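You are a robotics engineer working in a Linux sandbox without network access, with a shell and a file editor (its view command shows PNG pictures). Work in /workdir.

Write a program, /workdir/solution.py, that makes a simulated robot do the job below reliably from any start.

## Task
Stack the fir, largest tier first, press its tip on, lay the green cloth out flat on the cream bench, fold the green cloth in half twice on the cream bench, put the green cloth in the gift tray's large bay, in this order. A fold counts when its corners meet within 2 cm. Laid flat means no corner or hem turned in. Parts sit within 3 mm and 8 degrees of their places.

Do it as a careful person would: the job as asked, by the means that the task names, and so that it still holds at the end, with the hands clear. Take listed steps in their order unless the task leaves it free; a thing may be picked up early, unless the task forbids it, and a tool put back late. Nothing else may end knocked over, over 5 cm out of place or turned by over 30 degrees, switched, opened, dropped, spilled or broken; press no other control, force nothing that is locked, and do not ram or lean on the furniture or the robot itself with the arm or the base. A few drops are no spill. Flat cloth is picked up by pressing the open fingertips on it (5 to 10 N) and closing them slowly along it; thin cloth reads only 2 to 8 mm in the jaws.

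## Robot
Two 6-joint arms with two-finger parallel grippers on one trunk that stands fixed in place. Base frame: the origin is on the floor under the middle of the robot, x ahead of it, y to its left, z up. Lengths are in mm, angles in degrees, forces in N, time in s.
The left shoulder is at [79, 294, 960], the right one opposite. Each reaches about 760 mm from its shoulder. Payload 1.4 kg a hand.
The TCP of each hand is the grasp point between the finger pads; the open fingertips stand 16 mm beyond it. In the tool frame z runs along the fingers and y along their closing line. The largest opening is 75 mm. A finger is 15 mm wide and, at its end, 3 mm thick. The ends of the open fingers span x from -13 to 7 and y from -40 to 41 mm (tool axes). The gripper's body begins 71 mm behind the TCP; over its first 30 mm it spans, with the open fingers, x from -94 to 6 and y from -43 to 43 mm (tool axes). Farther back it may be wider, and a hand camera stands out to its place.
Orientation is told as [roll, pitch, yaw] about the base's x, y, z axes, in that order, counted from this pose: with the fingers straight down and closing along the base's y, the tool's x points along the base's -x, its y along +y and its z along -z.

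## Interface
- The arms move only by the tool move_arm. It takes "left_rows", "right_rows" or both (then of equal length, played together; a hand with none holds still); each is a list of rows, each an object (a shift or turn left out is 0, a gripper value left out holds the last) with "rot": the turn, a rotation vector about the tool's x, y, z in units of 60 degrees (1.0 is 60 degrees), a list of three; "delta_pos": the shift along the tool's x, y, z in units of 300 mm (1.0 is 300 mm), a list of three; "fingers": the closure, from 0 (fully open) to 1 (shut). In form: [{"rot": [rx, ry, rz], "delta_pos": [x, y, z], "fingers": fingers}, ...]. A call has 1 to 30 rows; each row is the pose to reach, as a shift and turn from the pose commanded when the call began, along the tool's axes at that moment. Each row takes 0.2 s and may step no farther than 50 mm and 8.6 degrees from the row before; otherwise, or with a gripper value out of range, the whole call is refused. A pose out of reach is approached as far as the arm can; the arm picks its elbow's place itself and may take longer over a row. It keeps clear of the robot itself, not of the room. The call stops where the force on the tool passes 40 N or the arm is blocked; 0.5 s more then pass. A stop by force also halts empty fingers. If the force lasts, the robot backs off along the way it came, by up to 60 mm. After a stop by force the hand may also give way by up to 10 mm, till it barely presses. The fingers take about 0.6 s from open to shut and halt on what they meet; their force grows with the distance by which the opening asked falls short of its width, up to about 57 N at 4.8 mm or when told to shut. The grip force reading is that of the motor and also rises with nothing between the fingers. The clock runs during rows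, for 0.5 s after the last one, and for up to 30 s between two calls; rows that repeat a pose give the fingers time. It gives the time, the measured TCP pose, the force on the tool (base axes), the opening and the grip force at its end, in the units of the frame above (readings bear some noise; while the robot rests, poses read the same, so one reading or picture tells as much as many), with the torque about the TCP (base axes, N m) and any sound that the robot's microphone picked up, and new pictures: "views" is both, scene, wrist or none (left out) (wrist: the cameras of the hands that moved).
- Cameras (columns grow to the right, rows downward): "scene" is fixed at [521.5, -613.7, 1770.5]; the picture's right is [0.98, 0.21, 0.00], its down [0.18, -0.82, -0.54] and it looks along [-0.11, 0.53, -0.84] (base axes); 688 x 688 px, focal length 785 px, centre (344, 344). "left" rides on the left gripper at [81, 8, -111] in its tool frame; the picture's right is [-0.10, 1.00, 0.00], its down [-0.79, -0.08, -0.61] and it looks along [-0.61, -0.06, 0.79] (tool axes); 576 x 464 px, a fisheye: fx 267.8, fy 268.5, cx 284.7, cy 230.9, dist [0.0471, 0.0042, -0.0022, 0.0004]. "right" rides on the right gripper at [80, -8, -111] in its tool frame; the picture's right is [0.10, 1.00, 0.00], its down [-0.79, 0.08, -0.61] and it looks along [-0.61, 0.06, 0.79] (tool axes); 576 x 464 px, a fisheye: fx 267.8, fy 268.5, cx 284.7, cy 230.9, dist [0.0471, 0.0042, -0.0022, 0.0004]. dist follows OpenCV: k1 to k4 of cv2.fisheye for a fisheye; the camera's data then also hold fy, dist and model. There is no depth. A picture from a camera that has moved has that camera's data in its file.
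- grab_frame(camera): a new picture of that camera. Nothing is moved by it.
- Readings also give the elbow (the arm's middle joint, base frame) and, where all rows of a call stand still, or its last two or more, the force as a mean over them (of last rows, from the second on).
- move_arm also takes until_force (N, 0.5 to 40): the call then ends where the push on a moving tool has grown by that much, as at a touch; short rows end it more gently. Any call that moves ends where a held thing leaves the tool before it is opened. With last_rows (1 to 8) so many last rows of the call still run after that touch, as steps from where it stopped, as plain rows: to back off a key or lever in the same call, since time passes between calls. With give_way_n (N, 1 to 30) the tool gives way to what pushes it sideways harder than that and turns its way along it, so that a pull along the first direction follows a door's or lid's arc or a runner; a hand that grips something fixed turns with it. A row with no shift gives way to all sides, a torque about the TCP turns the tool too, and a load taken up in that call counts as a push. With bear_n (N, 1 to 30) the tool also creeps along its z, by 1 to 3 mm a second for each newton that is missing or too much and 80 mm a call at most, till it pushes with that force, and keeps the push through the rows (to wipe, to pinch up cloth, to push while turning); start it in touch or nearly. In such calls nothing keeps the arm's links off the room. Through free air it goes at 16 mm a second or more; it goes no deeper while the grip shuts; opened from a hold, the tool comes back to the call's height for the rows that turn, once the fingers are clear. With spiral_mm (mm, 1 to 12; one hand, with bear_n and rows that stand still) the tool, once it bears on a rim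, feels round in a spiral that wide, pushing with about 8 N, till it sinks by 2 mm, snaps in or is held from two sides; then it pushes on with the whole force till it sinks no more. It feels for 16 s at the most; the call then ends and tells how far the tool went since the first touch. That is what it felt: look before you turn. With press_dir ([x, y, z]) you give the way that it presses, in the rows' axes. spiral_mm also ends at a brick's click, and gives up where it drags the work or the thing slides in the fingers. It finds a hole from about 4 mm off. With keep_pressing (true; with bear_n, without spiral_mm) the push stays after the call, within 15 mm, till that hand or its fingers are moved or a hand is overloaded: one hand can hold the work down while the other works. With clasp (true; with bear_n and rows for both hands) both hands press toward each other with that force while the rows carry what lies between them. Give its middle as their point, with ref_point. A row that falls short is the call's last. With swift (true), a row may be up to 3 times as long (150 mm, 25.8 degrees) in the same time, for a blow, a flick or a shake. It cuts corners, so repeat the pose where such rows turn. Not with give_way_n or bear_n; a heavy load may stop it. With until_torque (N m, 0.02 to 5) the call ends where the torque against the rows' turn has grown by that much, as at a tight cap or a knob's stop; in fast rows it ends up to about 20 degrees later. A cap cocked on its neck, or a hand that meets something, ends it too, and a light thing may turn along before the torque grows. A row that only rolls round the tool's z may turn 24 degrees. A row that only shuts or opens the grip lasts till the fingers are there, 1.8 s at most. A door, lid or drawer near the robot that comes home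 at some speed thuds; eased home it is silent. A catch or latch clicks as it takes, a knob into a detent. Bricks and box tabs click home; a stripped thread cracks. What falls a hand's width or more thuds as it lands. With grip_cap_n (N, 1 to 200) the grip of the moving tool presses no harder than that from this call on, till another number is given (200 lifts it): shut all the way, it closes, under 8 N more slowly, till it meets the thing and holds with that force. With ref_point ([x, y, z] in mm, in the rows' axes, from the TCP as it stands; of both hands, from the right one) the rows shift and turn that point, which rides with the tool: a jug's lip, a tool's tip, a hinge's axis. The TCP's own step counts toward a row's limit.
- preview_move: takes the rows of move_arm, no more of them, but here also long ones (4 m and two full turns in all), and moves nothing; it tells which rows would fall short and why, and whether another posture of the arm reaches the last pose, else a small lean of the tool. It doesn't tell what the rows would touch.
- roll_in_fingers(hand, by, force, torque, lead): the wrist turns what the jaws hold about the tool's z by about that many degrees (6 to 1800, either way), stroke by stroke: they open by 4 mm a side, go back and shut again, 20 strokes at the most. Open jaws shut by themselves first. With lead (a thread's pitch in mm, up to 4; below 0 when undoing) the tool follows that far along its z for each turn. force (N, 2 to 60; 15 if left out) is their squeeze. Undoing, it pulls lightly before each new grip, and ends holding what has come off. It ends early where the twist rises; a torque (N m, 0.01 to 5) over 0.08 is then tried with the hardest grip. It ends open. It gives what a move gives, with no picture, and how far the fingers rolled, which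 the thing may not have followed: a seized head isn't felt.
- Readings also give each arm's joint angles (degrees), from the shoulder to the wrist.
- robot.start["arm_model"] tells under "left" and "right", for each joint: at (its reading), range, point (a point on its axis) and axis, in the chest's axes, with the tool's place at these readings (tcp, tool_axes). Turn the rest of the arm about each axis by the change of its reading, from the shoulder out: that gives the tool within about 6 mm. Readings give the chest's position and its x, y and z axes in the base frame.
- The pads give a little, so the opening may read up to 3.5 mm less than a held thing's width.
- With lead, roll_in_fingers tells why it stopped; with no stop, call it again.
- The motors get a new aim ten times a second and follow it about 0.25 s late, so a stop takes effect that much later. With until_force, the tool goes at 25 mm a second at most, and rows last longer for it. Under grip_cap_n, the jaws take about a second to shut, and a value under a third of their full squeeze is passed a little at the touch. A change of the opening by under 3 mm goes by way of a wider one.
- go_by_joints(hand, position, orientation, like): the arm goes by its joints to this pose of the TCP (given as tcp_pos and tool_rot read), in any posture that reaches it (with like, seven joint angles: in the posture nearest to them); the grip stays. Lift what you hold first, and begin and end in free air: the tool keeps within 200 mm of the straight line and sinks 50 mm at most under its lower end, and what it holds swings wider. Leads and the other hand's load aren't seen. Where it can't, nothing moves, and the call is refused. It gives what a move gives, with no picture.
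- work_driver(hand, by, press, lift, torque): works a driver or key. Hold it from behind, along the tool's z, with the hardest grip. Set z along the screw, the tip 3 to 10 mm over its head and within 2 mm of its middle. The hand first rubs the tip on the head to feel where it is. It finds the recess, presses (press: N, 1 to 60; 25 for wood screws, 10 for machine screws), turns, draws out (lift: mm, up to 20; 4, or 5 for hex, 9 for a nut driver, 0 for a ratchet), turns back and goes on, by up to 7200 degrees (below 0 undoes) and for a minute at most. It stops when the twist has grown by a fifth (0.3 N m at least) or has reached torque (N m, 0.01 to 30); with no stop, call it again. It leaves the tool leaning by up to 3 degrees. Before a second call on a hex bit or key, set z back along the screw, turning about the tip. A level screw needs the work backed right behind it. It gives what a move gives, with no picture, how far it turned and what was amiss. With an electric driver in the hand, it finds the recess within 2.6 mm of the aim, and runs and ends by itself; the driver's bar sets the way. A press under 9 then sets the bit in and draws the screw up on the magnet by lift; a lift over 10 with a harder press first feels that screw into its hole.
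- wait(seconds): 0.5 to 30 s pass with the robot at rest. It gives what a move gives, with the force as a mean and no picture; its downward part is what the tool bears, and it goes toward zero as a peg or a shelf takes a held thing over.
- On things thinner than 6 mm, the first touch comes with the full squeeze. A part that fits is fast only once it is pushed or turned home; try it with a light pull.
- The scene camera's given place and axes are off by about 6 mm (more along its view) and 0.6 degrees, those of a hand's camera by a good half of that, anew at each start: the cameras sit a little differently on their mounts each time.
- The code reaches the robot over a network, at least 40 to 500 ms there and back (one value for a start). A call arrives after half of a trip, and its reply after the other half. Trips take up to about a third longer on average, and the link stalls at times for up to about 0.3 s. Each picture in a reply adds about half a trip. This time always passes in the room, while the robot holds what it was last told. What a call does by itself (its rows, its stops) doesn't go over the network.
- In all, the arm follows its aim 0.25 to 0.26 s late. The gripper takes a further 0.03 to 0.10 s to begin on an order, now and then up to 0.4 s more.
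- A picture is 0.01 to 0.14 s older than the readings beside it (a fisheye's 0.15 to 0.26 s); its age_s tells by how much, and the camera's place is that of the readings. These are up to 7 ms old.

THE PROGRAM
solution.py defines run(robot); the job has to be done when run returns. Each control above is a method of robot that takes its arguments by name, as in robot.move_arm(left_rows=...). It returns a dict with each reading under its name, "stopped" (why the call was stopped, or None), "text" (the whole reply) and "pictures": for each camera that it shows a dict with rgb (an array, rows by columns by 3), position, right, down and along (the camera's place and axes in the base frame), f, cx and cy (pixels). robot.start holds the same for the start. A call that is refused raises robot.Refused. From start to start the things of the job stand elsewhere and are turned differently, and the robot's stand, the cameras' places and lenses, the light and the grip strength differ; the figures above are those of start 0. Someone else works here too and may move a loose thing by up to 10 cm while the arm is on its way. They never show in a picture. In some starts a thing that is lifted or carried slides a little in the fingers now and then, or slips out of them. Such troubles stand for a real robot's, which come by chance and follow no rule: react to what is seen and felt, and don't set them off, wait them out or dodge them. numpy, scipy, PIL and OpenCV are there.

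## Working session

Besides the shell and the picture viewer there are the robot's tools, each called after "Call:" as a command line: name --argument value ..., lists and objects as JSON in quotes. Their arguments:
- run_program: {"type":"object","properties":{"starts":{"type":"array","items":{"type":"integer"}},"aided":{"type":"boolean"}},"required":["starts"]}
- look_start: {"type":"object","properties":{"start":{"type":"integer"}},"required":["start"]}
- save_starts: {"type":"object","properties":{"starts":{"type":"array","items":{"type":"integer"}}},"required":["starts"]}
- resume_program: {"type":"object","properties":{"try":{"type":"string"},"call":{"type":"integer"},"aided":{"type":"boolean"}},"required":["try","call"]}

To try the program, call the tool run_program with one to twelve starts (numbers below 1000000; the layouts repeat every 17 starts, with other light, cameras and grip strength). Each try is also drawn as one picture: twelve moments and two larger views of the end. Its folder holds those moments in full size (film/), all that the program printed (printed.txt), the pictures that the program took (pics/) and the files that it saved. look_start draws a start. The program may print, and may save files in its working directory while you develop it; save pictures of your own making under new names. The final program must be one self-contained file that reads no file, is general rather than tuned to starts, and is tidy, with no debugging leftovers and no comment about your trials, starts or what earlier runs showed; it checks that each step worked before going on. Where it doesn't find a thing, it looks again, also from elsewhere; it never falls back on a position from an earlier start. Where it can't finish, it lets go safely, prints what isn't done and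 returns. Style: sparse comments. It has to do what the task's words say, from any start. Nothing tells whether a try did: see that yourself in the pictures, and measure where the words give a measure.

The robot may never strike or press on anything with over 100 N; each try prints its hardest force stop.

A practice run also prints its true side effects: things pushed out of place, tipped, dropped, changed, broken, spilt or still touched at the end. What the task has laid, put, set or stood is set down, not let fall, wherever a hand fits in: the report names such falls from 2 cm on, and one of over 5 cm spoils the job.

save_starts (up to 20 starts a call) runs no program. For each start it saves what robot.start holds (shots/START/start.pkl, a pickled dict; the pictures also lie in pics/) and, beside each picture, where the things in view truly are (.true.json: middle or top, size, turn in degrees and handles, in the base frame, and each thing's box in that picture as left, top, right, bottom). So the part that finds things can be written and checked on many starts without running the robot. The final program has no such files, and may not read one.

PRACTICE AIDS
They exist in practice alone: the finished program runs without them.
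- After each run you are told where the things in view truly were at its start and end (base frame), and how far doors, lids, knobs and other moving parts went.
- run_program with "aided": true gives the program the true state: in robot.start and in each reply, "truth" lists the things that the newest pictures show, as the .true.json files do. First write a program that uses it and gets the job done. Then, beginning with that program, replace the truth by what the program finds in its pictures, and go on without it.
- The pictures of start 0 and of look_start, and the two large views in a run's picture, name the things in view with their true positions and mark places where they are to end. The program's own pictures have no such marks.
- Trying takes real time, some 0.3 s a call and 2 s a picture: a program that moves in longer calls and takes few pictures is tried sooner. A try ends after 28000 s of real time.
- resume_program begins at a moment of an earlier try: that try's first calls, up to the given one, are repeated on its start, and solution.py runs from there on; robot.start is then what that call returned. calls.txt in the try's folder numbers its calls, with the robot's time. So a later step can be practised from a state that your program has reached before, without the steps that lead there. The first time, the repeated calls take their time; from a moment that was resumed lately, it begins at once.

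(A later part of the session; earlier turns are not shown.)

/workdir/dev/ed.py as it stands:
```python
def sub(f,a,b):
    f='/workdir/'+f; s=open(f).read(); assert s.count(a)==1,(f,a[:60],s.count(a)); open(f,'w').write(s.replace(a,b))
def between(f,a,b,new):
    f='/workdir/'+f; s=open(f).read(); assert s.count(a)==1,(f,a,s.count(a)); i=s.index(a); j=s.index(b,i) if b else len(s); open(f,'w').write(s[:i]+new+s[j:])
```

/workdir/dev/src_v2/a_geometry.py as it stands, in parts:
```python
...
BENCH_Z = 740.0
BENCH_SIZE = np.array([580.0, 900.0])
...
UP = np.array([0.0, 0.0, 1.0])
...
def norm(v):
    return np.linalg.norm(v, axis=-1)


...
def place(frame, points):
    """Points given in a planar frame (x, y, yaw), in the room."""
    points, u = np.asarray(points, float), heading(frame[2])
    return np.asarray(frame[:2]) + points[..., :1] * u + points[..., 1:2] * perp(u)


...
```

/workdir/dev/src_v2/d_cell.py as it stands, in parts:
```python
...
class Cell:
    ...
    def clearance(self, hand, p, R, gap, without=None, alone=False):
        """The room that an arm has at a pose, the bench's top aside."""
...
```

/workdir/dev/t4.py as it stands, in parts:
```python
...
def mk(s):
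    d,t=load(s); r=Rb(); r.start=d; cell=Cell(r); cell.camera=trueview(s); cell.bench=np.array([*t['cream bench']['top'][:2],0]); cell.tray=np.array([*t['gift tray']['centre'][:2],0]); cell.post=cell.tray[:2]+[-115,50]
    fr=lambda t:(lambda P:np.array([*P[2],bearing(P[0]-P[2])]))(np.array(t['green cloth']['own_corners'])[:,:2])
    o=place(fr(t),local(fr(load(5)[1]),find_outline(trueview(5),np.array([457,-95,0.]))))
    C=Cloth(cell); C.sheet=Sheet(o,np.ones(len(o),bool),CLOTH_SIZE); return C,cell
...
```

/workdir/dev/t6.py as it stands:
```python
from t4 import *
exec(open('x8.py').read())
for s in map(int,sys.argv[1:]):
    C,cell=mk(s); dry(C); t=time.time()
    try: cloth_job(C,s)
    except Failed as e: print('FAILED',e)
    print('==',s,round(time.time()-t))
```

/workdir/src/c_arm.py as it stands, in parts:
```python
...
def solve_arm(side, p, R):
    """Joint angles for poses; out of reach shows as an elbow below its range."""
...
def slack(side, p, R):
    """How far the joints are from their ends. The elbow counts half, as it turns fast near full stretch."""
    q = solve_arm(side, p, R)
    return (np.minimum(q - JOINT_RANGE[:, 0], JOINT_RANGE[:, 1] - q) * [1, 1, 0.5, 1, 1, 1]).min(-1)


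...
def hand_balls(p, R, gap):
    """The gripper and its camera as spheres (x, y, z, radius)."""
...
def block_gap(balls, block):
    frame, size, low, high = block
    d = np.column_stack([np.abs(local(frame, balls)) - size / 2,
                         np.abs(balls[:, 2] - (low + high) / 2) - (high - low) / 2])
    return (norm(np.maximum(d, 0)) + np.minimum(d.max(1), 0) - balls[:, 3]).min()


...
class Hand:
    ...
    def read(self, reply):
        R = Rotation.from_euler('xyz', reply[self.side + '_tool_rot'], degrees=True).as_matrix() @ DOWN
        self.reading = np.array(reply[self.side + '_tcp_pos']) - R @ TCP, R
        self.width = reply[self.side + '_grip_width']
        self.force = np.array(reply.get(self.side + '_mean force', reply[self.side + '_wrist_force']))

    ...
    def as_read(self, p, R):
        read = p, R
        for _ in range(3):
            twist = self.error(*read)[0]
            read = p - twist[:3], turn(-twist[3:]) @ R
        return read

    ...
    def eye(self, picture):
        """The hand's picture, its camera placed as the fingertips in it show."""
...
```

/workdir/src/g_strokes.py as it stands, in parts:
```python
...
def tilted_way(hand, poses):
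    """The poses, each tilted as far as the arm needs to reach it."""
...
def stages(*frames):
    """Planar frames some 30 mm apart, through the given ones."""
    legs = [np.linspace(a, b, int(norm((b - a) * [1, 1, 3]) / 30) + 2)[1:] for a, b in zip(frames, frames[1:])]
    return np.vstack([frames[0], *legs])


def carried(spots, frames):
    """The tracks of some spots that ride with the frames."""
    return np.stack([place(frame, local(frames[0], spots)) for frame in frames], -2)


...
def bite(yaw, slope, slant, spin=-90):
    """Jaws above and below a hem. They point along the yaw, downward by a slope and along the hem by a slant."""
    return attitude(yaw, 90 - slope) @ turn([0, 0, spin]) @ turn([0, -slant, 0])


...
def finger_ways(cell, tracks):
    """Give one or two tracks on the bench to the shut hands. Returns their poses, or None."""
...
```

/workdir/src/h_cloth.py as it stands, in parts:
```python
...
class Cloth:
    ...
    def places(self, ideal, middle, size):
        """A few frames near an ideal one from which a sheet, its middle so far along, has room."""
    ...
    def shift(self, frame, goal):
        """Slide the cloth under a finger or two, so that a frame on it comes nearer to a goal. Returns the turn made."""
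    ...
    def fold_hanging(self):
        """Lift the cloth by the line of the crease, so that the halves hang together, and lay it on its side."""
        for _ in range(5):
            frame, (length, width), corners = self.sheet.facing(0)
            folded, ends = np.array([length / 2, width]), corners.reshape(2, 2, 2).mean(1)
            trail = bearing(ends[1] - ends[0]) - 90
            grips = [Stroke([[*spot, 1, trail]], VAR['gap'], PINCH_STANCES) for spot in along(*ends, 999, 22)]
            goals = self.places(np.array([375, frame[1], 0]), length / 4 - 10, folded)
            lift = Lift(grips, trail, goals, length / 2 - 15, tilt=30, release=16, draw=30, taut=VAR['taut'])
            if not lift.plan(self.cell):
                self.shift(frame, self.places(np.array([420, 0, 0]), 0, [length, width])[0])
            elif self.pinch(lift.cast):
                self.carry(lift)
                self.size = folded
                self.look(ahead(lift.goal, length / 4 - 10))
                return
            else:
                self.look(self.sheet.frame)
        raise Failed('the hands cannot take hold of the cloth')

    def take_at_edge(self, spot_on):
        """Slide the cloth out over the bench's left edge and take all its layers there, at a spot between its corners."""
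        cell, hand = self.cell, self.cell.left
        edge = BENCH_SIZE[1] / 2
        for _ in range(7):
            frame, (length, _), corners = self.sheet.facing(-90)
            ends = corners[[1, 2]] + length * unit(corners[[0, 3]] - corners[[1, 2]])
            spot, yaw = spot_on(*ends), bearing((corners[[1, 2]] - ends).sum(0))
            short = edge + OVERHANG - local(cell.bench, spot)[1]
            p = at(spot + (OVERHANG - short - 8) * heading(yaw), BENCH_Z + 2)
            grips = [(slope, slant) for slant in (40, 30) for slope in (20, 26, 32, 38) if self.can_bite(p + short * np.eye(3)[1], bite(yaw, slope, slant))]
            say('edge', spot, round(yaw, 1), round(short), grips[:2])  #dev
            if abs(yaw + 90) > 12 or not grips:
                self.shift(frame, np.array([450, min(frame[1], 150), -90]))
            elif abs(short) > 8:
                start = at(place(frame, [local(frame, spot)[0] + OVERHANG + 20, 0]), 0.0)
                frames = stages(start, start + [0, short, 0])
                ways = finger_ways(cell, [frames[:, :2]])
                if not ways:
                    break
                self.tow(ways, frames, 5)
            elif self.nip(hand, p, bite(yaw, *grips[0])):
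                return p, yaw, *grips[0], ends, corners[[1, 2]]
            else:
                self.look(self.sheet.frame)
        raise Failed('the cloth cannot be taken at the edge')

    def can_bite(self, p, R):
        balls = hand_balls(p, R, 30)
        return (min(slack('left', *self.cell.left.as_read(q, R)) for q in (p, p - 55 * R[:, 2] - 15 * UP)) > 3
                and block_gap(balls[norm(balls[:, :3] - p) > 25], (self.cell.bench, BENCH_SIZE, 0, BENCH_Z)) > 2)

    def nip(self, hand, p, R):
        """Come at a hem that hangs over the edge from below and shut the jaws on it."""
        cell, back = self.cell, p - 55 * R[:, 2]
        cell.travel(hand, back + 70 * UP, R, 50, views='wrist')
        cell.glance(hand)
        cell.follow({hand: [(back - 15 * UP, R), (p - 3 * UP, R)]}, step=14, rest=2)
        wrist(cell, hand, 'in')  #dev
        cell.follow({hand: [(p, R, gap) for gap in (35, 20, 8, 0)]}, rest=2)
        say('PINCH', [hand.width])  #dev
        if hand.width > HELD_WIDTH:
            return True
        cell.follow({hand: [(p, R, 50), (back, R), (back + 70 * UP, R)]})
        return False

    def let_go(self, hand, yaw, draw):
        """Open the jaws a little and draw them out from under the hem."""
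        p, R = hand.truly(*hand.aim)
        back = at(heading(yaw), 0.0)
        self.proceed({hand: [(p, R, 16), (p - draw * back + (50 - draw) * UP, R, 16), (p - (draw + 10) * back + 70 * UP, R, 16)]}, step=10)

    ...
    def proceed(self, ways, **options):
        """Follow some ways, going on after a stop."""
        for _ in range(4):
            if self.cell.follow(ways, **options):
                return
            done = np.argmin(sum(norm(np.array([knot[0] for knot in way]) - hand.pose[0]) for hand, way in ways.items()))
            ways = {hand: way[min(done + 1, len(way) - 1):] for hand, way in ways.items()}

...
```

```bash
cd /workdir; sed -i '1a\
\
NEAREST = 214.0  # the least x at which the fingers clear the robot'"'"'s platform\
OVERHANG = 35.0\
' src/h_cloth.py; head -10 src/h_cloth.py; cd dev; python3 t6.py 5 15 3 10 0 2>&1 | grep -v margins | cut -c1-170; cat devtail.py; cat last.sh rep.py film.py
```

```text
# --------------------------------------------------------------- the cloth

NEAREST = 214.0  # the least x at which the fingers clear the robot's platform
OVERHANG = 35.0


class Cloth:
    """Flattens the cloth, folds it twice and lays it into the tray."""

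    def __init__(self, cell):
VAR {'y0': 20, 'drapes': 4, 'turn': 8, 'most': 50, 'gap': 50, 'taut': 0, 'reach': 35, 'arc': 0.42}
d
shift [428.9 150.8  13.7] [309.3  42.    0. ] [array([-56.6,  29.9]), array([  83. , -118.3])] strain 26 26
drape [392.  -12.2  -3.2] [214.  -12.1   0. ] [579.4 -12.1   8.1] True
d
shift [441.5  15.1 -90. ] [377.3  18.1 -40. ] [array([-162.,   -5.]), array([110.,  67.])] strain 46 46
shift [372.6   8.9 -39.9] [328.5  10.6   0. ] [array([-157.8,   67.4]), array([155.8,  17.2])] strain 51 51
drape [442.  19.   0.] [214.  19.   0.] [524.8  19.    0.1] True
f
plan [404.  20.   0.] [375.  20.   0.] [('right', array([ 0.,  0., 90.]), array([-30.,   0.,  90.])), ('left', array([  0.,   0., -90.]), array([ 30.,   0., -90.]))]
g
edge [479. 206.] -90.0 184 [(38, 40)]
edge [479. 390.] -90.0 0 [(20, 40), (26, 40)]
PINCH [3]
   TIGHT left [479. -10. 828.] -18 -1
p
edge [409.5 196. ] -90.0 194 [(38, 40)]
edge [409.5 390. ] -90.0 0 [(20, 40), (26, 40)]
PINCH [3]
   TIGHT right [478.4  18.7 937.2] 26 6
PINCH [3]
   TIGHT left [427.1 110.3 986.6] 22 9
   TIGHT right [ 402. -462.  759.] 20 4
   TIGHT right [ 402. -496.  829.] 30 4
== 5 6
VAR {'y0': 20, 'drapes': 4, 'turn': 8, 'most': 95, 'gap': 50, 'taut': 0, 'reach': 45, 'arc': 0.42}
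d
shift [563.4 250.1  39.6] [412.7  88.2  39.6] [array([-24. , -32.8])] strain 62 62
shift [412.7  88.2  39.6] [412.7  88.2   0. ] [array([ 32.5, 118.8]), array([  83.3, -119.7])] strain 44 44
drape [494.5  42.6  -1.5] [289.   42.8   0. ] [610.1  42.8   9.2] True
d
shift [473.5  67.1 -90. ] [425.9 109.5   0. ] [array([-162.,   -5.]), array([158.,  19.])] strain 48 48
drape [542. 108.   0.] [289. 108.   0.] [557. 108.  -0.] True
f
plan [436. 109.   0.] [375. 109.   0.] [('right', array([ 0., 10., 90.]), array([-30.4,   8.6,  85. ])), ('left', array([ 0.,  0., 90.]), array([-30.,   0.,  90.]))]
g
edge [469. 295.] -90.0 245 []
shift [440. 118. -90.] [450.5 118.  -90. ] [array([  45.5, -162. ]), array([ 45.5, 158. ])] strain 14 14
edge [479.5 295. ] -90.0 245 []
shift [450.5 118.  -90. ] [450.5 118.  -90. ] [array([ -50.5, -162. ]), array([-50.5,  14. ])] strain 0 0
edge [479.5 295. ] -90.0 245 []
shift [450.5 118.  -90. ] [450.5 118.  -90. ] [array([ -50.5, -162. ]), array([-50.5,  14. ])] strain 0 0
edge [479.5 295. ] -90.0 245 []
shift [450.5 118.  -90. ] [450.5 118.  -90. ] [array([ -50.5, -162. ]), array([-50.5,  14. ])] strain 0 0
edge [479.5 295. ] -90.0 245 []
shift [450.5 118.  -90. ] [450.5 118.  -90. ] [array([ -50.5, -162. ]), array([-50.5,  14. ])] strain 0 0
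edge [479.5 295. ] -90.0 245 []
shift [450.5 118.  -90. ] [450.5 118.  -90. ] [array([ -50.5, -162. ]), array([-50.5,  14. ])] strain 0 0
edge [479.5 295. ] -90.0 245 []
shift [450.5 118.  -90. ] [450.5 118.  -90. ] [array([ -50.5, -162. ]), array([-50.5,  14. ])] strain 0 0
FAILED the cloth cannot be taken at the edge
== 15 8
VAR {'y0': 20, 'drapes': 4, 'turn': 8, 'most': 95, 'gap': 50, 'taut': 0, 'reach': 45, 'arc': 0.42}
d
shift [555.8 132.6  47.2] [417.6  36.4   0. ] [array([-94.1, 150.4]), array([   9.6, -116.9])] strain 28 28
drape [502.  -11.6   0. ] [289.  -11.1   0. ] [611.2 -11.1   8.9] True
d
shift [473.5  15.1 -90. ] [425.9  20.5   0. ] [array([-162.,   -5.]), array([158.,  19.])] strain 49 49
drape [542.  19.   0.] [289.  19.   0.] [557.  19.  -0.] True
f
plan [436.  20.   0.] [375.  20.   0.] [('right', array([ 0.,  0., 90.]), array([-30.,   0.,  90.])), ('left', array([  0.,   0., -90.]), array([ 30.,   0., -90.]))]
g
edge [469. 206.] -90.0 184 [(38, 40)]
edge [469. 390.] -90.0 0 [(20, 40), (26, 40)]
PINCH [3]
   TIGHT left [469. -10. 828.] -17 110
p
edge [409.5 196. ] -90.0 194 [(38, 40)]
edge [409.5 390. ] -90.0 0 [(20, 40), (26, 40)]
PINCH [3]
   TIGHT right [478.4  18.7 937.2] 26 6
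PINCH [3]
   TIGHT left [427.1 110.3 986.6] 22 9
   TIGHT right [ 502. -462.  759.] 24 4
   TIGHT right [ 502. -496.  829.] 16 4
== 3 8
VAR {'y0': 20, 'drapes': 4, 'turn': 20, 'most': 95, 'gap': 50, 'taut': 0, 'reach': 60, 'arc': 0.42}
d
shift [442.  270.   41.6] [315.3  90.    0. ] [array([-40.9, 116.9]), array([   8.5, -115.5])] strain 35 30
drape [402.   46.2   3. ] [214.   45.9   0. ] [577.8  45.9  11.8] True
d
shift [441.5  67.1 -90. ] [325.9 109.5   0. ] [array([-162.,   -5.]), array([110.,  67.])] strain 47 46
drape [442. 108.   0.] [214. 108.   0.] [525. 108.  -0.] True
f
plan [404. 109.   0.] [395. 149.   0.] [('right', array([ 0.,  0., 90.]), array([-30.,   0.,  90.])), ('left', array([ 0.,  0., 90.]), array([-30.,   0.,  90.]))]
g
edge [474. 335.] -90.0 205 []
shift [460. 158. -90.] [450.5 158.  -90. ] [array([ -50.5, -162. ]), array([-50.5, 150. ])] strain 14 14
edge [464.5 335. ] -90.0 205 []
shift [450.5 158.  -90. ] [450.5 158.  -90. ] [array([ -50.5, -162. ]), array([-50.5,  14. ])] strain 0 0
edge [464.5 335. ] -90.0 205 []
shift [450.5 158.  -90. ] [450.5 158.  -90. ] [array([ -50.5, -162. ]), array([-50.5,  14. ])] strain 0 0
edge [464.5 335. ] -90.0 205 []
shift [450.5 158.  -90. ] [450.5 158.  -90. ] [array([ -50.5, -162. ]), array([-50.5,  14. ])] strain 0 0
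edge [464.5 335. ] -90.0 205 []
shift [450.5 158.  -90. ] [450.5 158.  -90. ] [array([ -50.5, -162. ]), array([-50.5,  14. ])] strain 0 0
edge [464.5 335. ] -90.0 205 []
shift [450.5 158.  -90. ] [450.5 158.  -90. ] [array([ -50.5, -162. ]), array([-50.5,  14. ])] strain 0 0
edge [464.5 335. ] -90.0 205 []
shift [450.5 158.  -90. ] [450.5 158.  -90. ] [array([ -50.5, -162. ]), array([-50.5,  14. ])] strain 0 0
FAILED the cloth cannot be taken at the edge
== 10 9
VAR {'y0': 20, 'drapes': 4, 'turn': 20, 'most': 50, 'gap': 50, 'taut': 0, 'reach': 45, 'arc': 0.42}
d
drape [595.3 287.3  17.4] [239.   43.9   0. ] [579.5  43.9  10.1] False
shift [502.  303.8  17.4] [364.7  87.6   0. ] [array([-99.7, 146.2]), array([  11.5, -118.1])] strain 39 28
drape [449.5  40.9  -1.6] [239.   41.3   0. ] [579.7  41.3   8.7] True
d
shift [441.5  67.1 -90. ] [405.   90.6 -40. ] [array([-162.,   -5.]), array([158.,  19.])] strain 48 48
shift [400.4  81.5 -39.9] [378.5  99.6   0. ] [array([-158.6,   -6.4]), array([155.8,  17.2])] strain 53 53
drape [492. 108.   0.] [239. 108.   0.] [524.8 108.    0.1] True
f
plan [404. 109.   0.] [375. 109.   0.] [('right', array([ 0.,  5., 90.]), array([-30.1,   4.3,  87.5])), ('left', array([ 0.,  0., 90.]), array([-30.,   0.,  90.]))]
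g
edge [469. 295.] -90.0 245 []
shift [440. 118. -90.] [450.5 118.  -90. ] [array([  45.5, -162. ]), array([ 45.5, 158. ])] strain 14 14
edge [479.5 295. ] -90.0 245 []
shift [450.5 118.  -90. ] [450.5 118.  -90. ] [array([ -50.5, -162. ]), array([-50.5,  14. ])] strain 0 0
edge [479.5 295. ] -90.0 245 []
shift [450.5 118.  -90. ] [450.5 118.  -90. ] [array([ -50.5, -162. ]), array([-50.5,  14. ])] strain 0 0
edge [479.5 295. ] -90.0 245 []
shift [450.5 118.  -90. ] [450.5 118.  -90. ] [array([ -50.5, -162. ]), array([-50.5,  14. ])] strain 0 0
edge [479.5 295. ] -90.0 245 []
shift [450.5 118.  -90. ] [450.5 118.  -90. ] [array([ -50.5, -162. ]), array([-50.5,  14. ])] strain 0 0
edge [479.5 295. ] -90.0 245 []
shift [450.5 118.  -90. ] [450.5 118.  -90. ] [array([ -50.5, -162. ]), array([-50.5,  14. ])] strain 0 0
edge [479.5 295. ] -90.0 245 []
shift [450.5 118.  -90. ] [450.5 118.  -90. ] [array([ -50.5, -162. ]), array([-50.5,  14. ])] strain 0 0
FAILED the cloth cannot be taken at the edge
== 0 10

import pickle, time, traceback
np.set_printoptions(precision=1, suppress=True, linewidth=250, legacy='1.25')
def say(*a):
    import re
    print(re.sub(r'\[ ', '[', re.sub(r'(?<=\S) +', ' ', ' '.join(map(str, a)))), file=open('say.txt', 'a'))
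KNOWN = ('stopped', 'text', 'time_s', 'chest', 'truth', 'pictures', 'left_', 'right_', 'left joints', 'right joints')
def trace(cell, hand, n, options):
    r = cell.reply
    extra = {k: v for k, v in r.items() if not k.startswith(KNOWN)}
    say('  .', len(cell.robot.log) - 1, hand.side[0], 't', r['time_s'], 'n', n, hand.pose[0], 'e', hand.reading[0] - hand.aim[0], 'F', hand.force, 'w', hand.width, r['stopped'] or '', extra or '')
class Spy:
    def __init__(self, robot):
        self.robot, self.start, self.Refused = robot, robot.start, robot.Refused
        if 'scene' not in robot.start['pictures']: self.start = {**robot.start, **{k: v for k, v in robot.grab_frame(camera='scene').items() if k in ('pictures', 'truth')}}
        self.log = [('start', {}, robot.start)]; self.truth = {}; self.keep(self.start); self.stash = []
    def keep(self, r):
        for o in r.get('truth') or []: self.truth[o['name']] = o
    def __getattr__(self, name):
        def call(**kw):
            r = getattr(self.robot, name)(**kw)
            self.log.append((name, kw, {**r, 'pictures': dict(r['pictures'])}))
            if r['pictures']: self.keep(r)
            return r
        return call
STEP = ['']
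def step(name): STEP[0] = name; say('STEP', name)
def stash(cell, tag, view=None, **kw):
    cell.robot.stash.append(dict(tag=tag, step=STEP[0], call=len(cell.robot.log) - 1, bench=cell.bench, tray=cell.tray, **({} if view is None else dict(t=view.t, R=view.R, blind=np.packbits(view.blind), hand=getattr(view, 'hand', None))), **kw))
_run = globals().get('experiment') or run
def run(robot):
    spy = Spy(robot); t0 = time.process_time()
    try:
        _run(spy)
    except Exception:
        say(traceback.format_exc()); print(traceback.format_exc().strip().split("\n")[-1][-80:])
    finally:
        say('cpu', time.process_time() - t0)
        pickle.dump(spy.log, open('log.pkl', 'wb')); pickle.dump(spy.stash, open('stash.pkl', 'wb'))
#!/bin/bash
cd /workdir/dev; d=$(ls ../runs | tail -1); n=$((10#${d:0:3})); echo $d; grep -h "PINCH\|TRUE\|SNAP\|Error\|Failed\|NOTE" ../runs/$d/say.txt | uniq | cut -c1-170; grep -A30 Traceback ../runs/$d/say.txt | grep -v "\^" | tail -7 | cut -c1-150; python3 film.py ${1:-300} ${2:-6} $n ${3:+-t $3}
# per look: lies_open, skew, corner mismatches; pinch widths in between
from lib import *
import re
for d in sorted(glob.glob(f'/workdir/runs/{int(sys.argv[1]):03d}_*'),key=lambda d:int(d.split('start')[1].split('_')[0])):
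    out=[]
    for l in open(d+'/say.txt'):
        if l.startswith('PINCH'): out.append('w'+l[7:-2].replace(', ','/'))
        if l.startswith('slide'): out.append('SL')
        if l.startswith('STEP'): out.append('|'+l[5:-1])
        if l.startswith('TRUE'):
            P=np.array(eval(l[5:l.index(']]')+2]))[:,:2]; o=float(l.split()[-2])
            if o>.85: s=f'[{o} sk{wrap(bearing(P[0]-P[1]+P[3]-P[2])-bearing(P[3]-P[0]+P[2]-P[1])-90,180):.1f}]'
            elif .42<o<.58 and norm(P[0]-P[3])<70: s=f'[{o} {norm(P[0]-P[3]):.0f},{norm(P[1]-P[2]):.0f}]'
            elif o<=.42: s=f'[{o} {cdist(P,P).max():.0f}]'
            else: s=f'[{o}]'
            if not out or out[-1]!=s: out.append(s)
    print(d.split('start')[1],' '.join(out)[:int((sys.argv[2:] or [220])[0])])
from lib import *
# film.py size cols runs... [-t tags]
a=sys.argv[1:]; tags=None
if '-t' in a: tags=a[a.index('-t')+1].split(','); a=a[:a.index('-t')]
W=int(a[0]); ims=[]
for n in a[2:]:
    log=loadlog(n); k=0
    cnt={}
    for st in loadstash(n):
        cnt[st['tag']]=cnt.get(st['tag'],-1)+1; st['tag']+=str(cnt[st['tag']])
        if 't' not in st or (st['tag'][:5] in ('hover','sight') if tags is None else not any(t in (st['tag'],st['tag'].rstrip('0123456789'),st.get('step'),st.get('step','')+'.'+st['tag'].rstrip('0123456789')) for t in tags)): continue
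        v=stview(log,st)
        if 'raw' in st:
            c=st['raw']*[1,1,.5]+[0,0,370]; q=v.project(c); h=st.get('half',280)*v.f[0]/norm(c-v.t)
            im=cv2.warpAffine(show(v,scale=1,gamma=.75),np.array([[W/2/h,0,W/2-q[0]*W/2/h],[0,W/2/h,W/2-q[1]*W/2/h]]),(W,W))
        elif v.lens is None:
            c=st['centre'] if 'centre' in st else np.mean(st['corners'],0); h=st.get('half',270)
            P=at(grid(c-h,c+h,2*h/W)[:W,:W],742.)[::-1,::-1]
            im=np.uint8(np.clip(1.2*np.stack([v.sample(v.rgb[...,j],P) for j in (2,1,0)],-1),0,255)).copy()
            px=lambda q: np.int32(W-1-(np.asarray(q)[...,:2]-c+h)[...,::-1]*W/2/h)
            for nm,q in zip('ABCD',st.get('corners',[])): cv2.circle(im,tuple(px(q)),2,(0,0,255),-1); cv2.putText(im,nm,tuple(px(q)+3),0,.4,(0,0,255),1)
            for poly in st.get('polys',[]): cv2.polylines(im,[px(poly)],True,(255,0,255),1)
        else: im=cv2.resize(show(v,scale=1,crop=(130,70,440,380),gamma=.7),(W,W))
        cv2.putText(im,f"{n} {st['tag']}",(3,12),0,.4,(255,0,0),1); ims.append(im); k+=1
    if k>int(a[1])/2:
        while len(ims)%int(a[1]): ims.append(0*ims[0])
sheet(ims,int(a[1]))
```

```bash
cd /workdir/dev; cat > t12.py <<'E'
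from t4 import *
for s in (5,1,8,10,15):
    C,cell=mk(s); edge=cell.bench[1]+450
    print('edge',edge)
    for x in range(280,601,40):
        row=[]
        for slant in (20,30,40,50,60):
            ok=[sl for sl in (10,15,20,26,32,38,45) if C.can_bite(np.array([x,edge+8,742.]),bite(-90,sl,slant))]
            row.append(f'{slant}:'+(f'{min(ok)}-{max(ok)}' if ok else '-'))
        print('  ',x,' '.join(f'{r:10}' for r in row), solve_arm('left',np.array([x,edge+8,742.]),bite(-90,26,40)).round())
E
python3 t12.py
```

```text
edge 355.0
   280 20:20-45   30:15-45   40:10-45   50:10-45   60:26-38   [ 57.  53. 126.  36. 156.  55.]
   320 20:20-45   30:15-45   40:10-45   50:20-45   60:-       [ 50.  51. 125.  24. 159.  39.]
   360 20:26-45   30:15-45   40:15-45   50:20-45   60:-       [ 45.  51. 123.  11. 160.  22.]
   400 20:26-45   30:15-45   40:15-45   50:20-45   60:-       [ 40.  52. 120.  -1. 160.   8.]
   440 20:26-45   30:15-45   40:15-45   50:20-45   60:-       [ 36.  54. 114.  -8. 159.  -3.]
   480 20:26-45   30:15-45   40:15-45   50:15-45   60:-       [ 32.  57. 107. -12. 158. -12.]
   520 20:32-45   30:15-45   40:15-45   50:10-45   60:-       [ 30.  61.  98. -13. 156. -18.]
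   560 20:45-45   30:20-45   40:15-45   50:10-45   60:-       [ 27.  66.  88. -11. 155. -23.]
   600 20:-       30:26-45   40:15-45   50:10-45   60:-       [ 25.  72.  75.  -7. 154. -27.]
edge 405.0
   280 20:32-45   30:26-45   40:20-45   50:15-45   60:10-45   [ 63.  58. 111.  54. 153.  64.]
   320 20:32-45   30:26-45   40:20-45   50:15-45   60:-       [ 56.  57. 109.  46. 156.  52.]
   360 20:32-45   30:26-45   40:15-45   50:20-45   60:-       [ 51.  57. 107.  37. 159.  39.]
   400 20:32-45   30:26-45   40:15-45   50:20-45   60:-       [ 46.  58. 104.  27. 160.  26.]
   440 20:32-45   30:26-45   40:15-45   50:20-45   60:-       [ 42.  59.  99.  18. 160.  13.]
   480 20:38-45   30:26-45   40:15-45   50:20-45   60:-       [ 38.  62.  93.  11. 160.   3.]
   520 20:45-45   30:26-45   40:15-45   50:15-45   60:-       [ 35.  66.  85.   8. 159.  -5.]
   560 20:-       30:32-45   40:15-45   50:10-45   60:-       [ 32.  71.  74.   8. 158. -12.]
   600 20:-       30:45-45   40:15-45   50:10-45   60:-       [ 30.  77.  60.  10. 157. -17.]
edge 455.0
   280 20:38-45   30:32-45   40:26-45   50:26-45   60:20-45   [ 67.  64.  96.  68. 150.  70.]
   320 20:38-45   30:32-45   40:26-45   50:20-45   60:-       [ 61.  64.  93.  63. 154.  61.]
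   360 20:38-45   30:32-45   40:26-45   50:20-45   60:-       [ 55.  65.  89.  57. 157.  51.]
   400 20:38-45   30:32-45   40:26-45   50:20-45   60:-       [ 51.  65.  86.  50. 159.  39.]
   440 20:45-45   30:32-45   40:20-45   50:20-45   60:-       [ 47.  67.  81.  42. 160.  28.]
   480 20:45-45   30:32-45   40:20-45   50:20-45   60:-       [ 43.  70.  74.  36. 160.  17.]
   520 20:-       30:38-45   40:20-45   50:20-45   60:-       [ 40.  74.  66.  32. 160.   8.]
   560 20:-       30:45-45   40:26-45   50:15-45   60:-       [ 37.  80.  53.  31. 160.  -0.]
   600 20:-       30:-       40:32-45   50:15-45   60:-       [ 35.  91.  29.  37. 159.  -7.]
edge 505.0
   280 20:45-45   30:45-45   40:38-45   50:32-45   60:26-45   [ 69.  72.  78.  82. 148.  73.]
   320 20:45-45   30:38-45   40:38-45   50:32-45   60:-       [ 64.  73.  74.  79. 151.  66.]
   360 20:45-45   30:38-45   40:32-45   50:26-45   60:-       [ 59.  74.  69.  75. 155.  58.]
   400 20:-       30:38-45   40:32-45   50:26-45   60:-       [ 55.  76.  63.  71. 157.  49.]
   440 20:-       30:45-45   40:32-45   50:20-45   60:-       [ 51.  78.  56.  67. 159.  40.]
   480 20:-       30:45-45   40:32-45   50:20-45   60:-       [ 47.  83.  46.  63. 160.  30.]
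   520 20:-       30:-       40:38-45   50:20-45   60:-       [ 44.  91.  28.  64. 160.  20.]
   560 20:-       30:-       40:45-45   50:20-45   60:-       [ 41.  98.   2.  63. 160.  12.]
   600 20:-       30:-       40:-       50:20-45   60:-       [ 39.  97. -16.  56. 160.   4.]
edge 505.0
   280 20:45-45   30:45-45   40:38-45   50:32-45   60:26-45   [ 69.  72.  78.  82. 148.  73.]
   320 20:45-45   30:38-45   40:38-45   50:32-45   60:26-45   [ 64.  73.  74.  79. 151.  66.]
   360 20:45-45   30:38-45   40:32-45   50:26-45   60:26-45   [ 59.  74.  69.  75. 155.  58.]
   400 20:-       30:38-45   40:32-45   50:26-45   60:26-45   [ 55.  76.  63.  71. 157.  49.]
   440 20:-       30:45-45   40:32-45   50:20-45   60:-       [ 51.  78.  56.  67. 159.  40.]
   480 20:-       30:45-45   40:32-45   50:20-45   60:-       [ 47.  83.  46.  63. 160.  30.]
   520 20:-       30:-       40:38-45   50:20-45   60:-       [ 44.  91.  28.  64. 160.  20.]
   560 20:-       30:-       40:45-45   50:20-45   60:-       [ 41.  98.   2.  63. 160.  12.]
   600 20:-       30:-       40:-       50:20-45   60:-       [ 39.  97. -16.  56. 160.   4.]
```

```bash
cd /workdir/dev; cat ed.py; python3 - <<'E'
from ed import *
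import re
p='/workdir/src/h_cloth.py'; s=open(p).read()
s=s.replace("for slant in (40, 30) for slope in (20, 26, 32, 38) if","for slope in (20, 26, 32) for slant in (40, 50) if")
s=s.replace("goals = self.places(np.array([375, frame[1], 0])","goals = self.places(np.array([330, frame[1], 0])")
s=s.replace("self.shift(frame, np.array([450, min(frame[1], 150), -90]))","self.shift(frame, np.array([410, min(frame[1], 150), -90]))")
open(p,'w').write(s)
E
python3 t6.py 5 15 3 10 0 1 8 2 9 2>&1 | grep -v "margins\|shift\|drape\|VAR\|PINCH\|^d$" | cut -c1-170
```

```text
def sub(f,a,b):
    f='/workdir/'+f; s=open(f).read(); assert s.count(a)==1,(f,a[:60],s.count(a)); open(f,'w').write(s.replace(a,b))
def between(f,a,b,new):
    f='/workdir/'+f; s=open(f).read(); assert s.count(a)==1,(f,a,s.count(a)); i=s.index(a); j=s.index(b,i) if b else len(s); open(f,'w').write(s[:i]+new+s[j:])
f
plan [404.  20.   0.] [330.  20.   0.] [('right', array([ 0.,  0., 90.]), array([-30.,   0.,  90.])), ('left', array([  0.,   0., -90.]), array([ 30.,   0., -90.]))]
g
edge [434. 206.] -90.0 184 [(26, 50), (32, 50)]
edge [434. 390.] -90.0 0 [(20, 40), (20, 50)]
   TIGHT left [434. -10. 828.] -12 3
p
edge [364.5 196. ] -90.0 194 [(32, 50)]
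edge [364.5 390. ] -90.0 0 [(20, 40), (20, 50)]
   TIGHT left [329.1 402.6 826.4] 12 -16
   TIGHT left [364.5 363.  739. ] 8 4
   TIGHT left [430.  60. 938.] 15 6
   TIGHT right [478.4  18.7 937.2] 26 6
   TIGHT left [427.1 110.3 986.6] 22 9
   TIGHT right [ 402. -462.  759.] 20 4
   TIGHT right [ 402. -496.  829.] 30 4
== 5 4
f
plan [436. 109.   0.] [330. 109.   0.] [('right', array([ 0.,  5., 90.]), array([-30.1,   4.3,  87.5])), ('left', array([  0.,   0., -90.]), array([ 22.,   0., -90.]))]
g
edge [424. 295.] -90.0 245 []
edge [439.5 295. ] -90.0 245 []
edge [439.5 295. ] -90.0 245 []
edge [439.5 295. ] -90.0 245 []
edge [439.5 295. ] -90.0 245 []
edge [439.5 295. ] -90.0 245 []
edge [439.5 295. ] -90.0 245 []
FAILED the cloth cannot be taken at the edge
== 15 7
f
plan [436.  20.   0.] [330.  20.   0.] [('right', array([ 0.,  0., 90.]), array([-30.,   0.,  90.])), ('left', array([  0.,   0., -90.]), array([ 30.,   0., -90.]))]
g
edge [424. 206.] -90.0 184 [(26, 50), (32, 50)]
edge [424. 390.] -90.0 0 [(20, 40), (20, 50)]
   TIGHT left [424. -10. 828.] -13 65
p
edge [364.5 196. ] -90.0 194 [(32, 50)]
edge [364.5 390. ] -90.0 0 [(20, 40), (20, 50)]
   TIGHT left [329.1 402.6 826.4] 12 -16
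   TIGHT left [364.5 363.  739. ] 8 4
   TIGHT left [430.  60. 938.] 15 6
   TIGHT right [478.4  18.7 937.2] 26 6
   TIGHT left [427.1 110.3 986.6] 22 9
   TIGHT right [ 502. -462.  759.] 24 4
   TIGHT right [ 502. -496.  829.] 16 4
== 3 6
f
plan [404. 109.   0.] [330. 109.   0.] [('right', array([ 0.,  5., 90.]), array([-30.1,   4.3,  87.5])), ('left', array([  0.,   0., -90.]), array([ 22.,   0., -90.]))]
g
edge [409. 295.] -90.0 245 []
edge [424.5 295. ] -90.0 245 []
edge [424.5 295. ] -90.0 245 []
edge [424.5 295. ] -90.0 245 []
edge [424.5 295. ] -90.0 245 []
edge [424.5 295. ] -90.0 245 []
edge [424.5 295. ] -90.0 245 []
FAILED the cloth cannot be taken at the edge
== 10 6
f
plan [404. 109.   0.] [330. 109.   0.] [('right', array([ 0., 10., 90.]), array([-30.4,   8.6,  85. ])), ('left', array([  0.,   0., -90.]), array([ 22.,   0., -90.]))]
g
edge [424. 295.] -90.0 245 []
edge [439.5 295. ] -90.0 245 []
edge [439.5 295. ] -90.0 245 []
edge [439.5 295. ] -90.0 245 []
edge [439.5 295. ] -90.0 245 []
edge [439.5 295. ] -90.0 245 []
edge [439.5 295. ] -90.0 245 []
FAILED the cloth cannot be taken at the edge
== 0 5
FAILED the hands cannot take hold of the cloth
== 1 5
FAILED the hands cannot take hold of the cloth
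== 8 5
f
plan [436.  20.   0.] [330.  20.   0.] [('right', array([ 0.,  0., 90.]), array([-30.,   0.,  90.])), ('left', array([  0.,   0., -90.]), array([ 30.,   0., -90.]))]
g
edge [434. 206.] -90.0 234 []
edge [449.5 206. ] -90.0 234 []
edge [449.5 206. ] -90.0 234 []
edge [449.5 206. ] -90.0 234 []
edge [449.5 206. ] -90.0 234 []
edge [449.5 206. ] -90.0 234 []
edge [449.5 206. ] -90.0 234 []
FAILED the cloth cannot be taken at the edge
== 2 5
FAILED the hands cannot take hold of the cloth
== 9 8
```

```bash
cd /workdir/dev; python3 - <<'E'
from ed import *
f='src/h_cloth.py'
sub(f,"for slant in (40, 50) if self.can_bite(p + short * np.eye(3)[1], bite","for slant in (40, 30, 50) if self.can_bite(p, bite")
sub(f,"np.array([330, frame[1], 0])","np.array([360, frame[1], 0])")
sub(f,"np.array([410, min(frame[1], 150), -90])","np.array([440, min(frame[1], 150), -90])")
between(f,"    def can_bite(","    def nip(",'''    def can_bite(self, p, R):
        cell, balls = self.cell, hand_balls(p, R, 30)
        return (all(slack('left', *cell.left.as_read(q, R)) > 3 and cell.clearance(cell.left, q, R, 50, alone=True) > 3
                    for q in (p, p - 55 * R[:, 2] - 15 * UP))
                and block_gap(balls[norm(balls[:, :3] - p) > 25], (cell.bench, BENCH_SIZE, 0, BENCH_Z)) > 2)

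''')
sub(f,"self.proceed({hand: [(p, R, 16), (p - draw * back + (50 - draw) * UP, R, 16), (p - (draw + 10) * back + 70 * UP, R, 16)]}, step=10)",
"way = tilted_way(hand, [(p - k * draw * back + rise * UP, R) for k, rise in ((0, 0), (0.5, 25 - draw / 2), (1, 50 - draw), (1.1, 70))])\n        self.proceed({hand: [(*pose, 16) for pose in way]}, step=10)")
E
python3 t6.py 5 15 3 10 0 2 2>&1 | grep -v "margins\|shift\|drape\|VAR\|PINCH\|^.$\|plan\|TIGHT right" | cut -c1-170;  python3 t6.py 1 8 9 2>&1 | cut -c1-150
```

```text
edge [464. 206.] -90.0 184 [(20, 40), (20, 30)]
edge [464. 390.] -90.0 0 [(20, 40), (20, 30)]
edge [394.5 196. ] -90.0 194 [(20, 40), (20, 30)]
edge [394.5 390. ] -90.0 0 [(20, 40), (20, 30)]
   TIGHT left [359.1 402.6 826.4] 9 5
   TIGHT left [427.1 110.3 986.6] 22 9
== 5 4
edge [454. 295.] -90.0 245 [(20, 50), (26, 50)]
edge [454. 540.] -90.0 0 [(20, 50), (26, 50)]
edge [394.5 346. ] -90.0 194 [(26, 50), (32, 40)]
edge [394.5 540. ] -90.0 0 [(26, 50), (32, 40)]
== 15 5
edge [454. 206.] -90.0 184 [(20, 40), (20, 30)]
edge [454. 390.] -90.0 0 [(20, 40), (20, 30)]
edge [394.5 196. ] -90.0 194 [(20, 40), (20, 30)]
edge [394.5 390. ] -90.0 0 [(20, 40), (20, 30)]
   TIGHT left [359.1 402.6 826.4] 9 5
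   TIGHT left [427.1 110.3 986.6] 22 9
== 3 6
edge [459. 335.] -90.0 205 [(20, 50), (26, 50)]
edge [459. 540.] -90.0 0 [(20, 50), (26, 50)]
edge [414.5 346. ] -90.0 194 [(20, 50), (26, 50)]
edge [414.5 540. ] -90.0 0 [(20, 50), (26, 50)]
   TIGHT left [372.4 546.2 824.1] -2 106
== 10 7
edge [454. 295.] -90.0 245 [(20, 50), (26, 50)]
edge [454. 540.] -90.0 0 [(20, 50), (26, 50)]
edge [394.5 346. ] -90.0 194 [(26, 50), (32, 40)]
edge [394.5 540. ] -90.0 0 [(26, 50), (32, 40)]
== 0 6
edge [464. 206.] -90.0 234 [(20, 40), (20, 50)]
edge [464. 440.] -90.0 0 [(20, 40), (20, 50)]
edge [394.5 246. ] -90.0 194 [(20, 40), (20, 50)]
edge [394.5 440. ] -90.0 0 [(20, 40), (20, 50)]
   TIGHT left [427.1 110.3 986.6] 22 9
== 2 5
VAR {'y0': 20, 'drapes': 4, 'turn': 8, 'most': 50, 'gap': 50, 'taut': 0, 'reach': 60, 'arc': 0.42}
d
shift [489.5 137.7  32.3] [316.7  35.9   0. ] [array([-43.4, 117.2]), array([  12.4, -116.3])] strain 28 28
drape [402.   -5.6   3. ] [214.   -6.1   0. ] [576.7  -6.1  11.8] False
shift [315.6  38.2   3. ] [307.   42.2   0. ] [array([ 11.1, 110.5]), array([  46.5, -118.8])] strain 23 23
drape [392.  -12.   -3.2] [214.  -12.1   0. ] [579.9 -12.1   8.2] False
shift [306.4  40.4  -3.2] [315.5  35.5   0. ] [array([-12.7, 114.6]), array([-160.1,   36. ])] strain 30 30
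drape [402.   -6.2   3. ] [214.  -6.   0.] [577.1  -6.   11.7] False
shift [315.6  37.6   3. ] [307.1  42.2   0. ] [array([ 12.1, 102.3]), array([  45.8, -119.2])] strain 23 23
drape [392.  -7.   0.] [214.   -7.2   0. ] [578.3  -7.2  11.3] False
shift [306.4  40.4   0. ] [306.4  40.2   0. ] [array([  6.9, 101.8]), array([-156.3,  102. ])] strain 23 23
drape [392.   -7.2   0. ] [214.   -7.2   0. ] [578.3  -7.2  11.3] False
shift [306.4  40.2   0. ] [306.4  40.2   0. ] [array([  6.9, 101.8]), array([-156.3,  102. ])] strain 23 23
FAILED the hands cannot take hold of the cloth
== 1 5
VAR {'y0': 20, 'drapes': 4, 'turn': 20, 'most': 50, 'gap': 50, 'taut': 0, 'reach': 35, 'arc': 0.42}
d
shift [454.6 209.5  27.3] [309.6  39.7   0. ] [array([-49.8,  30.7]), array([  81.2, -117.2])] strain 28 28
drape [394.5  -8.   -1.5] [214.   -7.2   0. ] [578.6  -7.2   9.3] False
shift [310.4  40.3  -1.5] [314.9  38.8   0. ] [array([-82.4, 115.7]), array([-163.5,  -13.9])] strain 31 31
drape [402.   -9.3   0. ] [214.   -9.2   0. ] [580.7  -9.2   9.1] False
shift [314.1  39.7   0. ] [314.1  39.8   0. ] [array([  44.2, -117.6]), array([-127.7,  -56. ])] strain 25 25
drape [402.   -9.2   0. ] [214.   -9.2   0. ] [580.7  -9.2   9.1] False
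shift [314.1  39.8   0. ] [314.1  39.8   0. ] [array([  44.2, -117.6]), array([-127.7,  -56. ])] strain 25 25
drape [402.   -9.2   0. ] [214.   -9.2   0. ] [580.7  -9.2   9.1] False
shift [314.1  39.8   0. ] [314.1  39.8   0. ] [array([  44.2, -117.6]), array([-127.7,  -56. ])] strain 1 1
drape [402.   -9.2   0. ] [214.   -9.2   0. ] [580.7  -9.2   9.1] False
shift [314.1  39.8   0. ] [314.1  39.8   0. ] [array([  44.2, -117.6]), array([-127.7,  -56. ])] strain 0 0
FAILED the hands cannot take hold of the cloth
== 8 5
VAR {'y0': 20, 'drapes': 4, 'turn': 8, 'most': 50, 'gap': 50, 'taut': 0, 'reach': 45, 'arc': 0.42}
d
shift [478.5 210.4  27.3] [357.1  41.1   0. ] [array([-57. ,  30.2]), array([  85.1, -116.7])] strain 28 28
drape [442.   -9.9  -3.2] [239.  -10.1   0. ] [579.9 -10.1   8.2] False
shift [356.4  42.5  -3.2] [365.5  37.5   0. ] [array([-12.6, 114.6]), array([-160.1,   36. ])] strain 30 30
drape [452.   -4.2   3. ] [239.  -4.   0.] [577.1  -4.   11.7] False
shift [365.6  39.6   3. ] [357.1  44.2   0. ] [array([  98.1, -143.6]), array([-14. , 114.4])] strain 21 21
drape [442.  -5.   0.] [239.   -5.2   0. ] [578.3  -5.2  11.3] False
shift [356.4  42.4   0. ] [356.4  42.2   0. ] [array([  6.9, 101.8]), array([-156.2,  102. ])] strain 23 23
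drape [442.   -5.2   0. ] [239.   -5.2   0. ] [578.3  -5.2  11.3] False
shift [356.4  42.2   0. ] [356.4  42.2   0. ] [array([  6.9, 101.8]), array([-156.2,  102. ])] strain 23 23
drape [442.   -5.2   0. ] [239.   -5.2   0. ] [578.3  -5.2  11.3] False
shift [356.4  42.2   0. ] [356.4  42.2   0. ] [array([  96.2, -141.4]), array([-123.4,  -62.8])] strain 1 1
FAILED the hands cannot take hold of the cloth
== 9 5
```

```bash
cd /workdir/dev; cat > t12.py <<'E'
from t4 import *
for s in (5,1,8,10,9,0,3,2,15):
    C,cell=mk(s); edge=cell.bench[0]-290; row=[]
    for y in range(-20,161,20):
        r=''
        for half,far in ((100,579),(160,525)):
            deep=np.array([max(edge+22,NEAREST),y,0.]); hold=deep+[180,0,0]; out=np.array([far+max(edge-235,0),y,9.*(half<120)])
            pins=place(hold,[[0,-half],[0,half]])
            r+='.x'[bool(finger_ways(cell,carried(pins,stages(hold,deep,out))))]
        row.append(f'{y}:{r}')
    print(s,cell.bench[:2],' '.join(row))
E
time python3 t12.py
```

```text
5 [457. -95.] -20:xx 0:xx 20:xx 40:xx 60:xx 80:xx 100:xx 120:xx 140:xx 160:xx
1 [457. -45.] -20:x. 0:.. 20:x. 40:x. 60:x. 80:xx 100:xx 120:xx 140:xx 160:xx
8 [457.   5.] -20:.. 0:.. 20:.. 40:.. 60:x. 80:x. 100:x. 120:xx 140:xx 160:xx
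10 [457.  55.] -20:.. 0:.. 20:.. 40:.. 60:x. 80:x. 100:x. 120:xx 140:xx 160:xx
9 [507.   5.] -20:.. 0:.. 20:x. 40:x. 60:x. 80:xx 100:xx 120:xx 140:xx 160:xx
0 [507.  55.] -20:.. 0:.. 20:.. 40:.. 60:x. 80:x. 100:x. 120:xx 140:xx 160:xx
3 [557. -95.] -20:xx 0:xx 20:xx 40:xx 60:xx 80:xx 100:xx 120:.x 140:.x 160:.x
2 [557. -45.] -20:xx 0:xx 20:xx 40:xx 60:xx 80:xx 100:xx 120:.x 140:.x 160:.x
15 [557.  55.] -20:.. 0:.. 20:x. 40:x. 60:x. 80:xx 100:xx 120:.x 140:.x 160:.x
real	5m7.305s
user	3m50.860s
sys	0m0.731s
```

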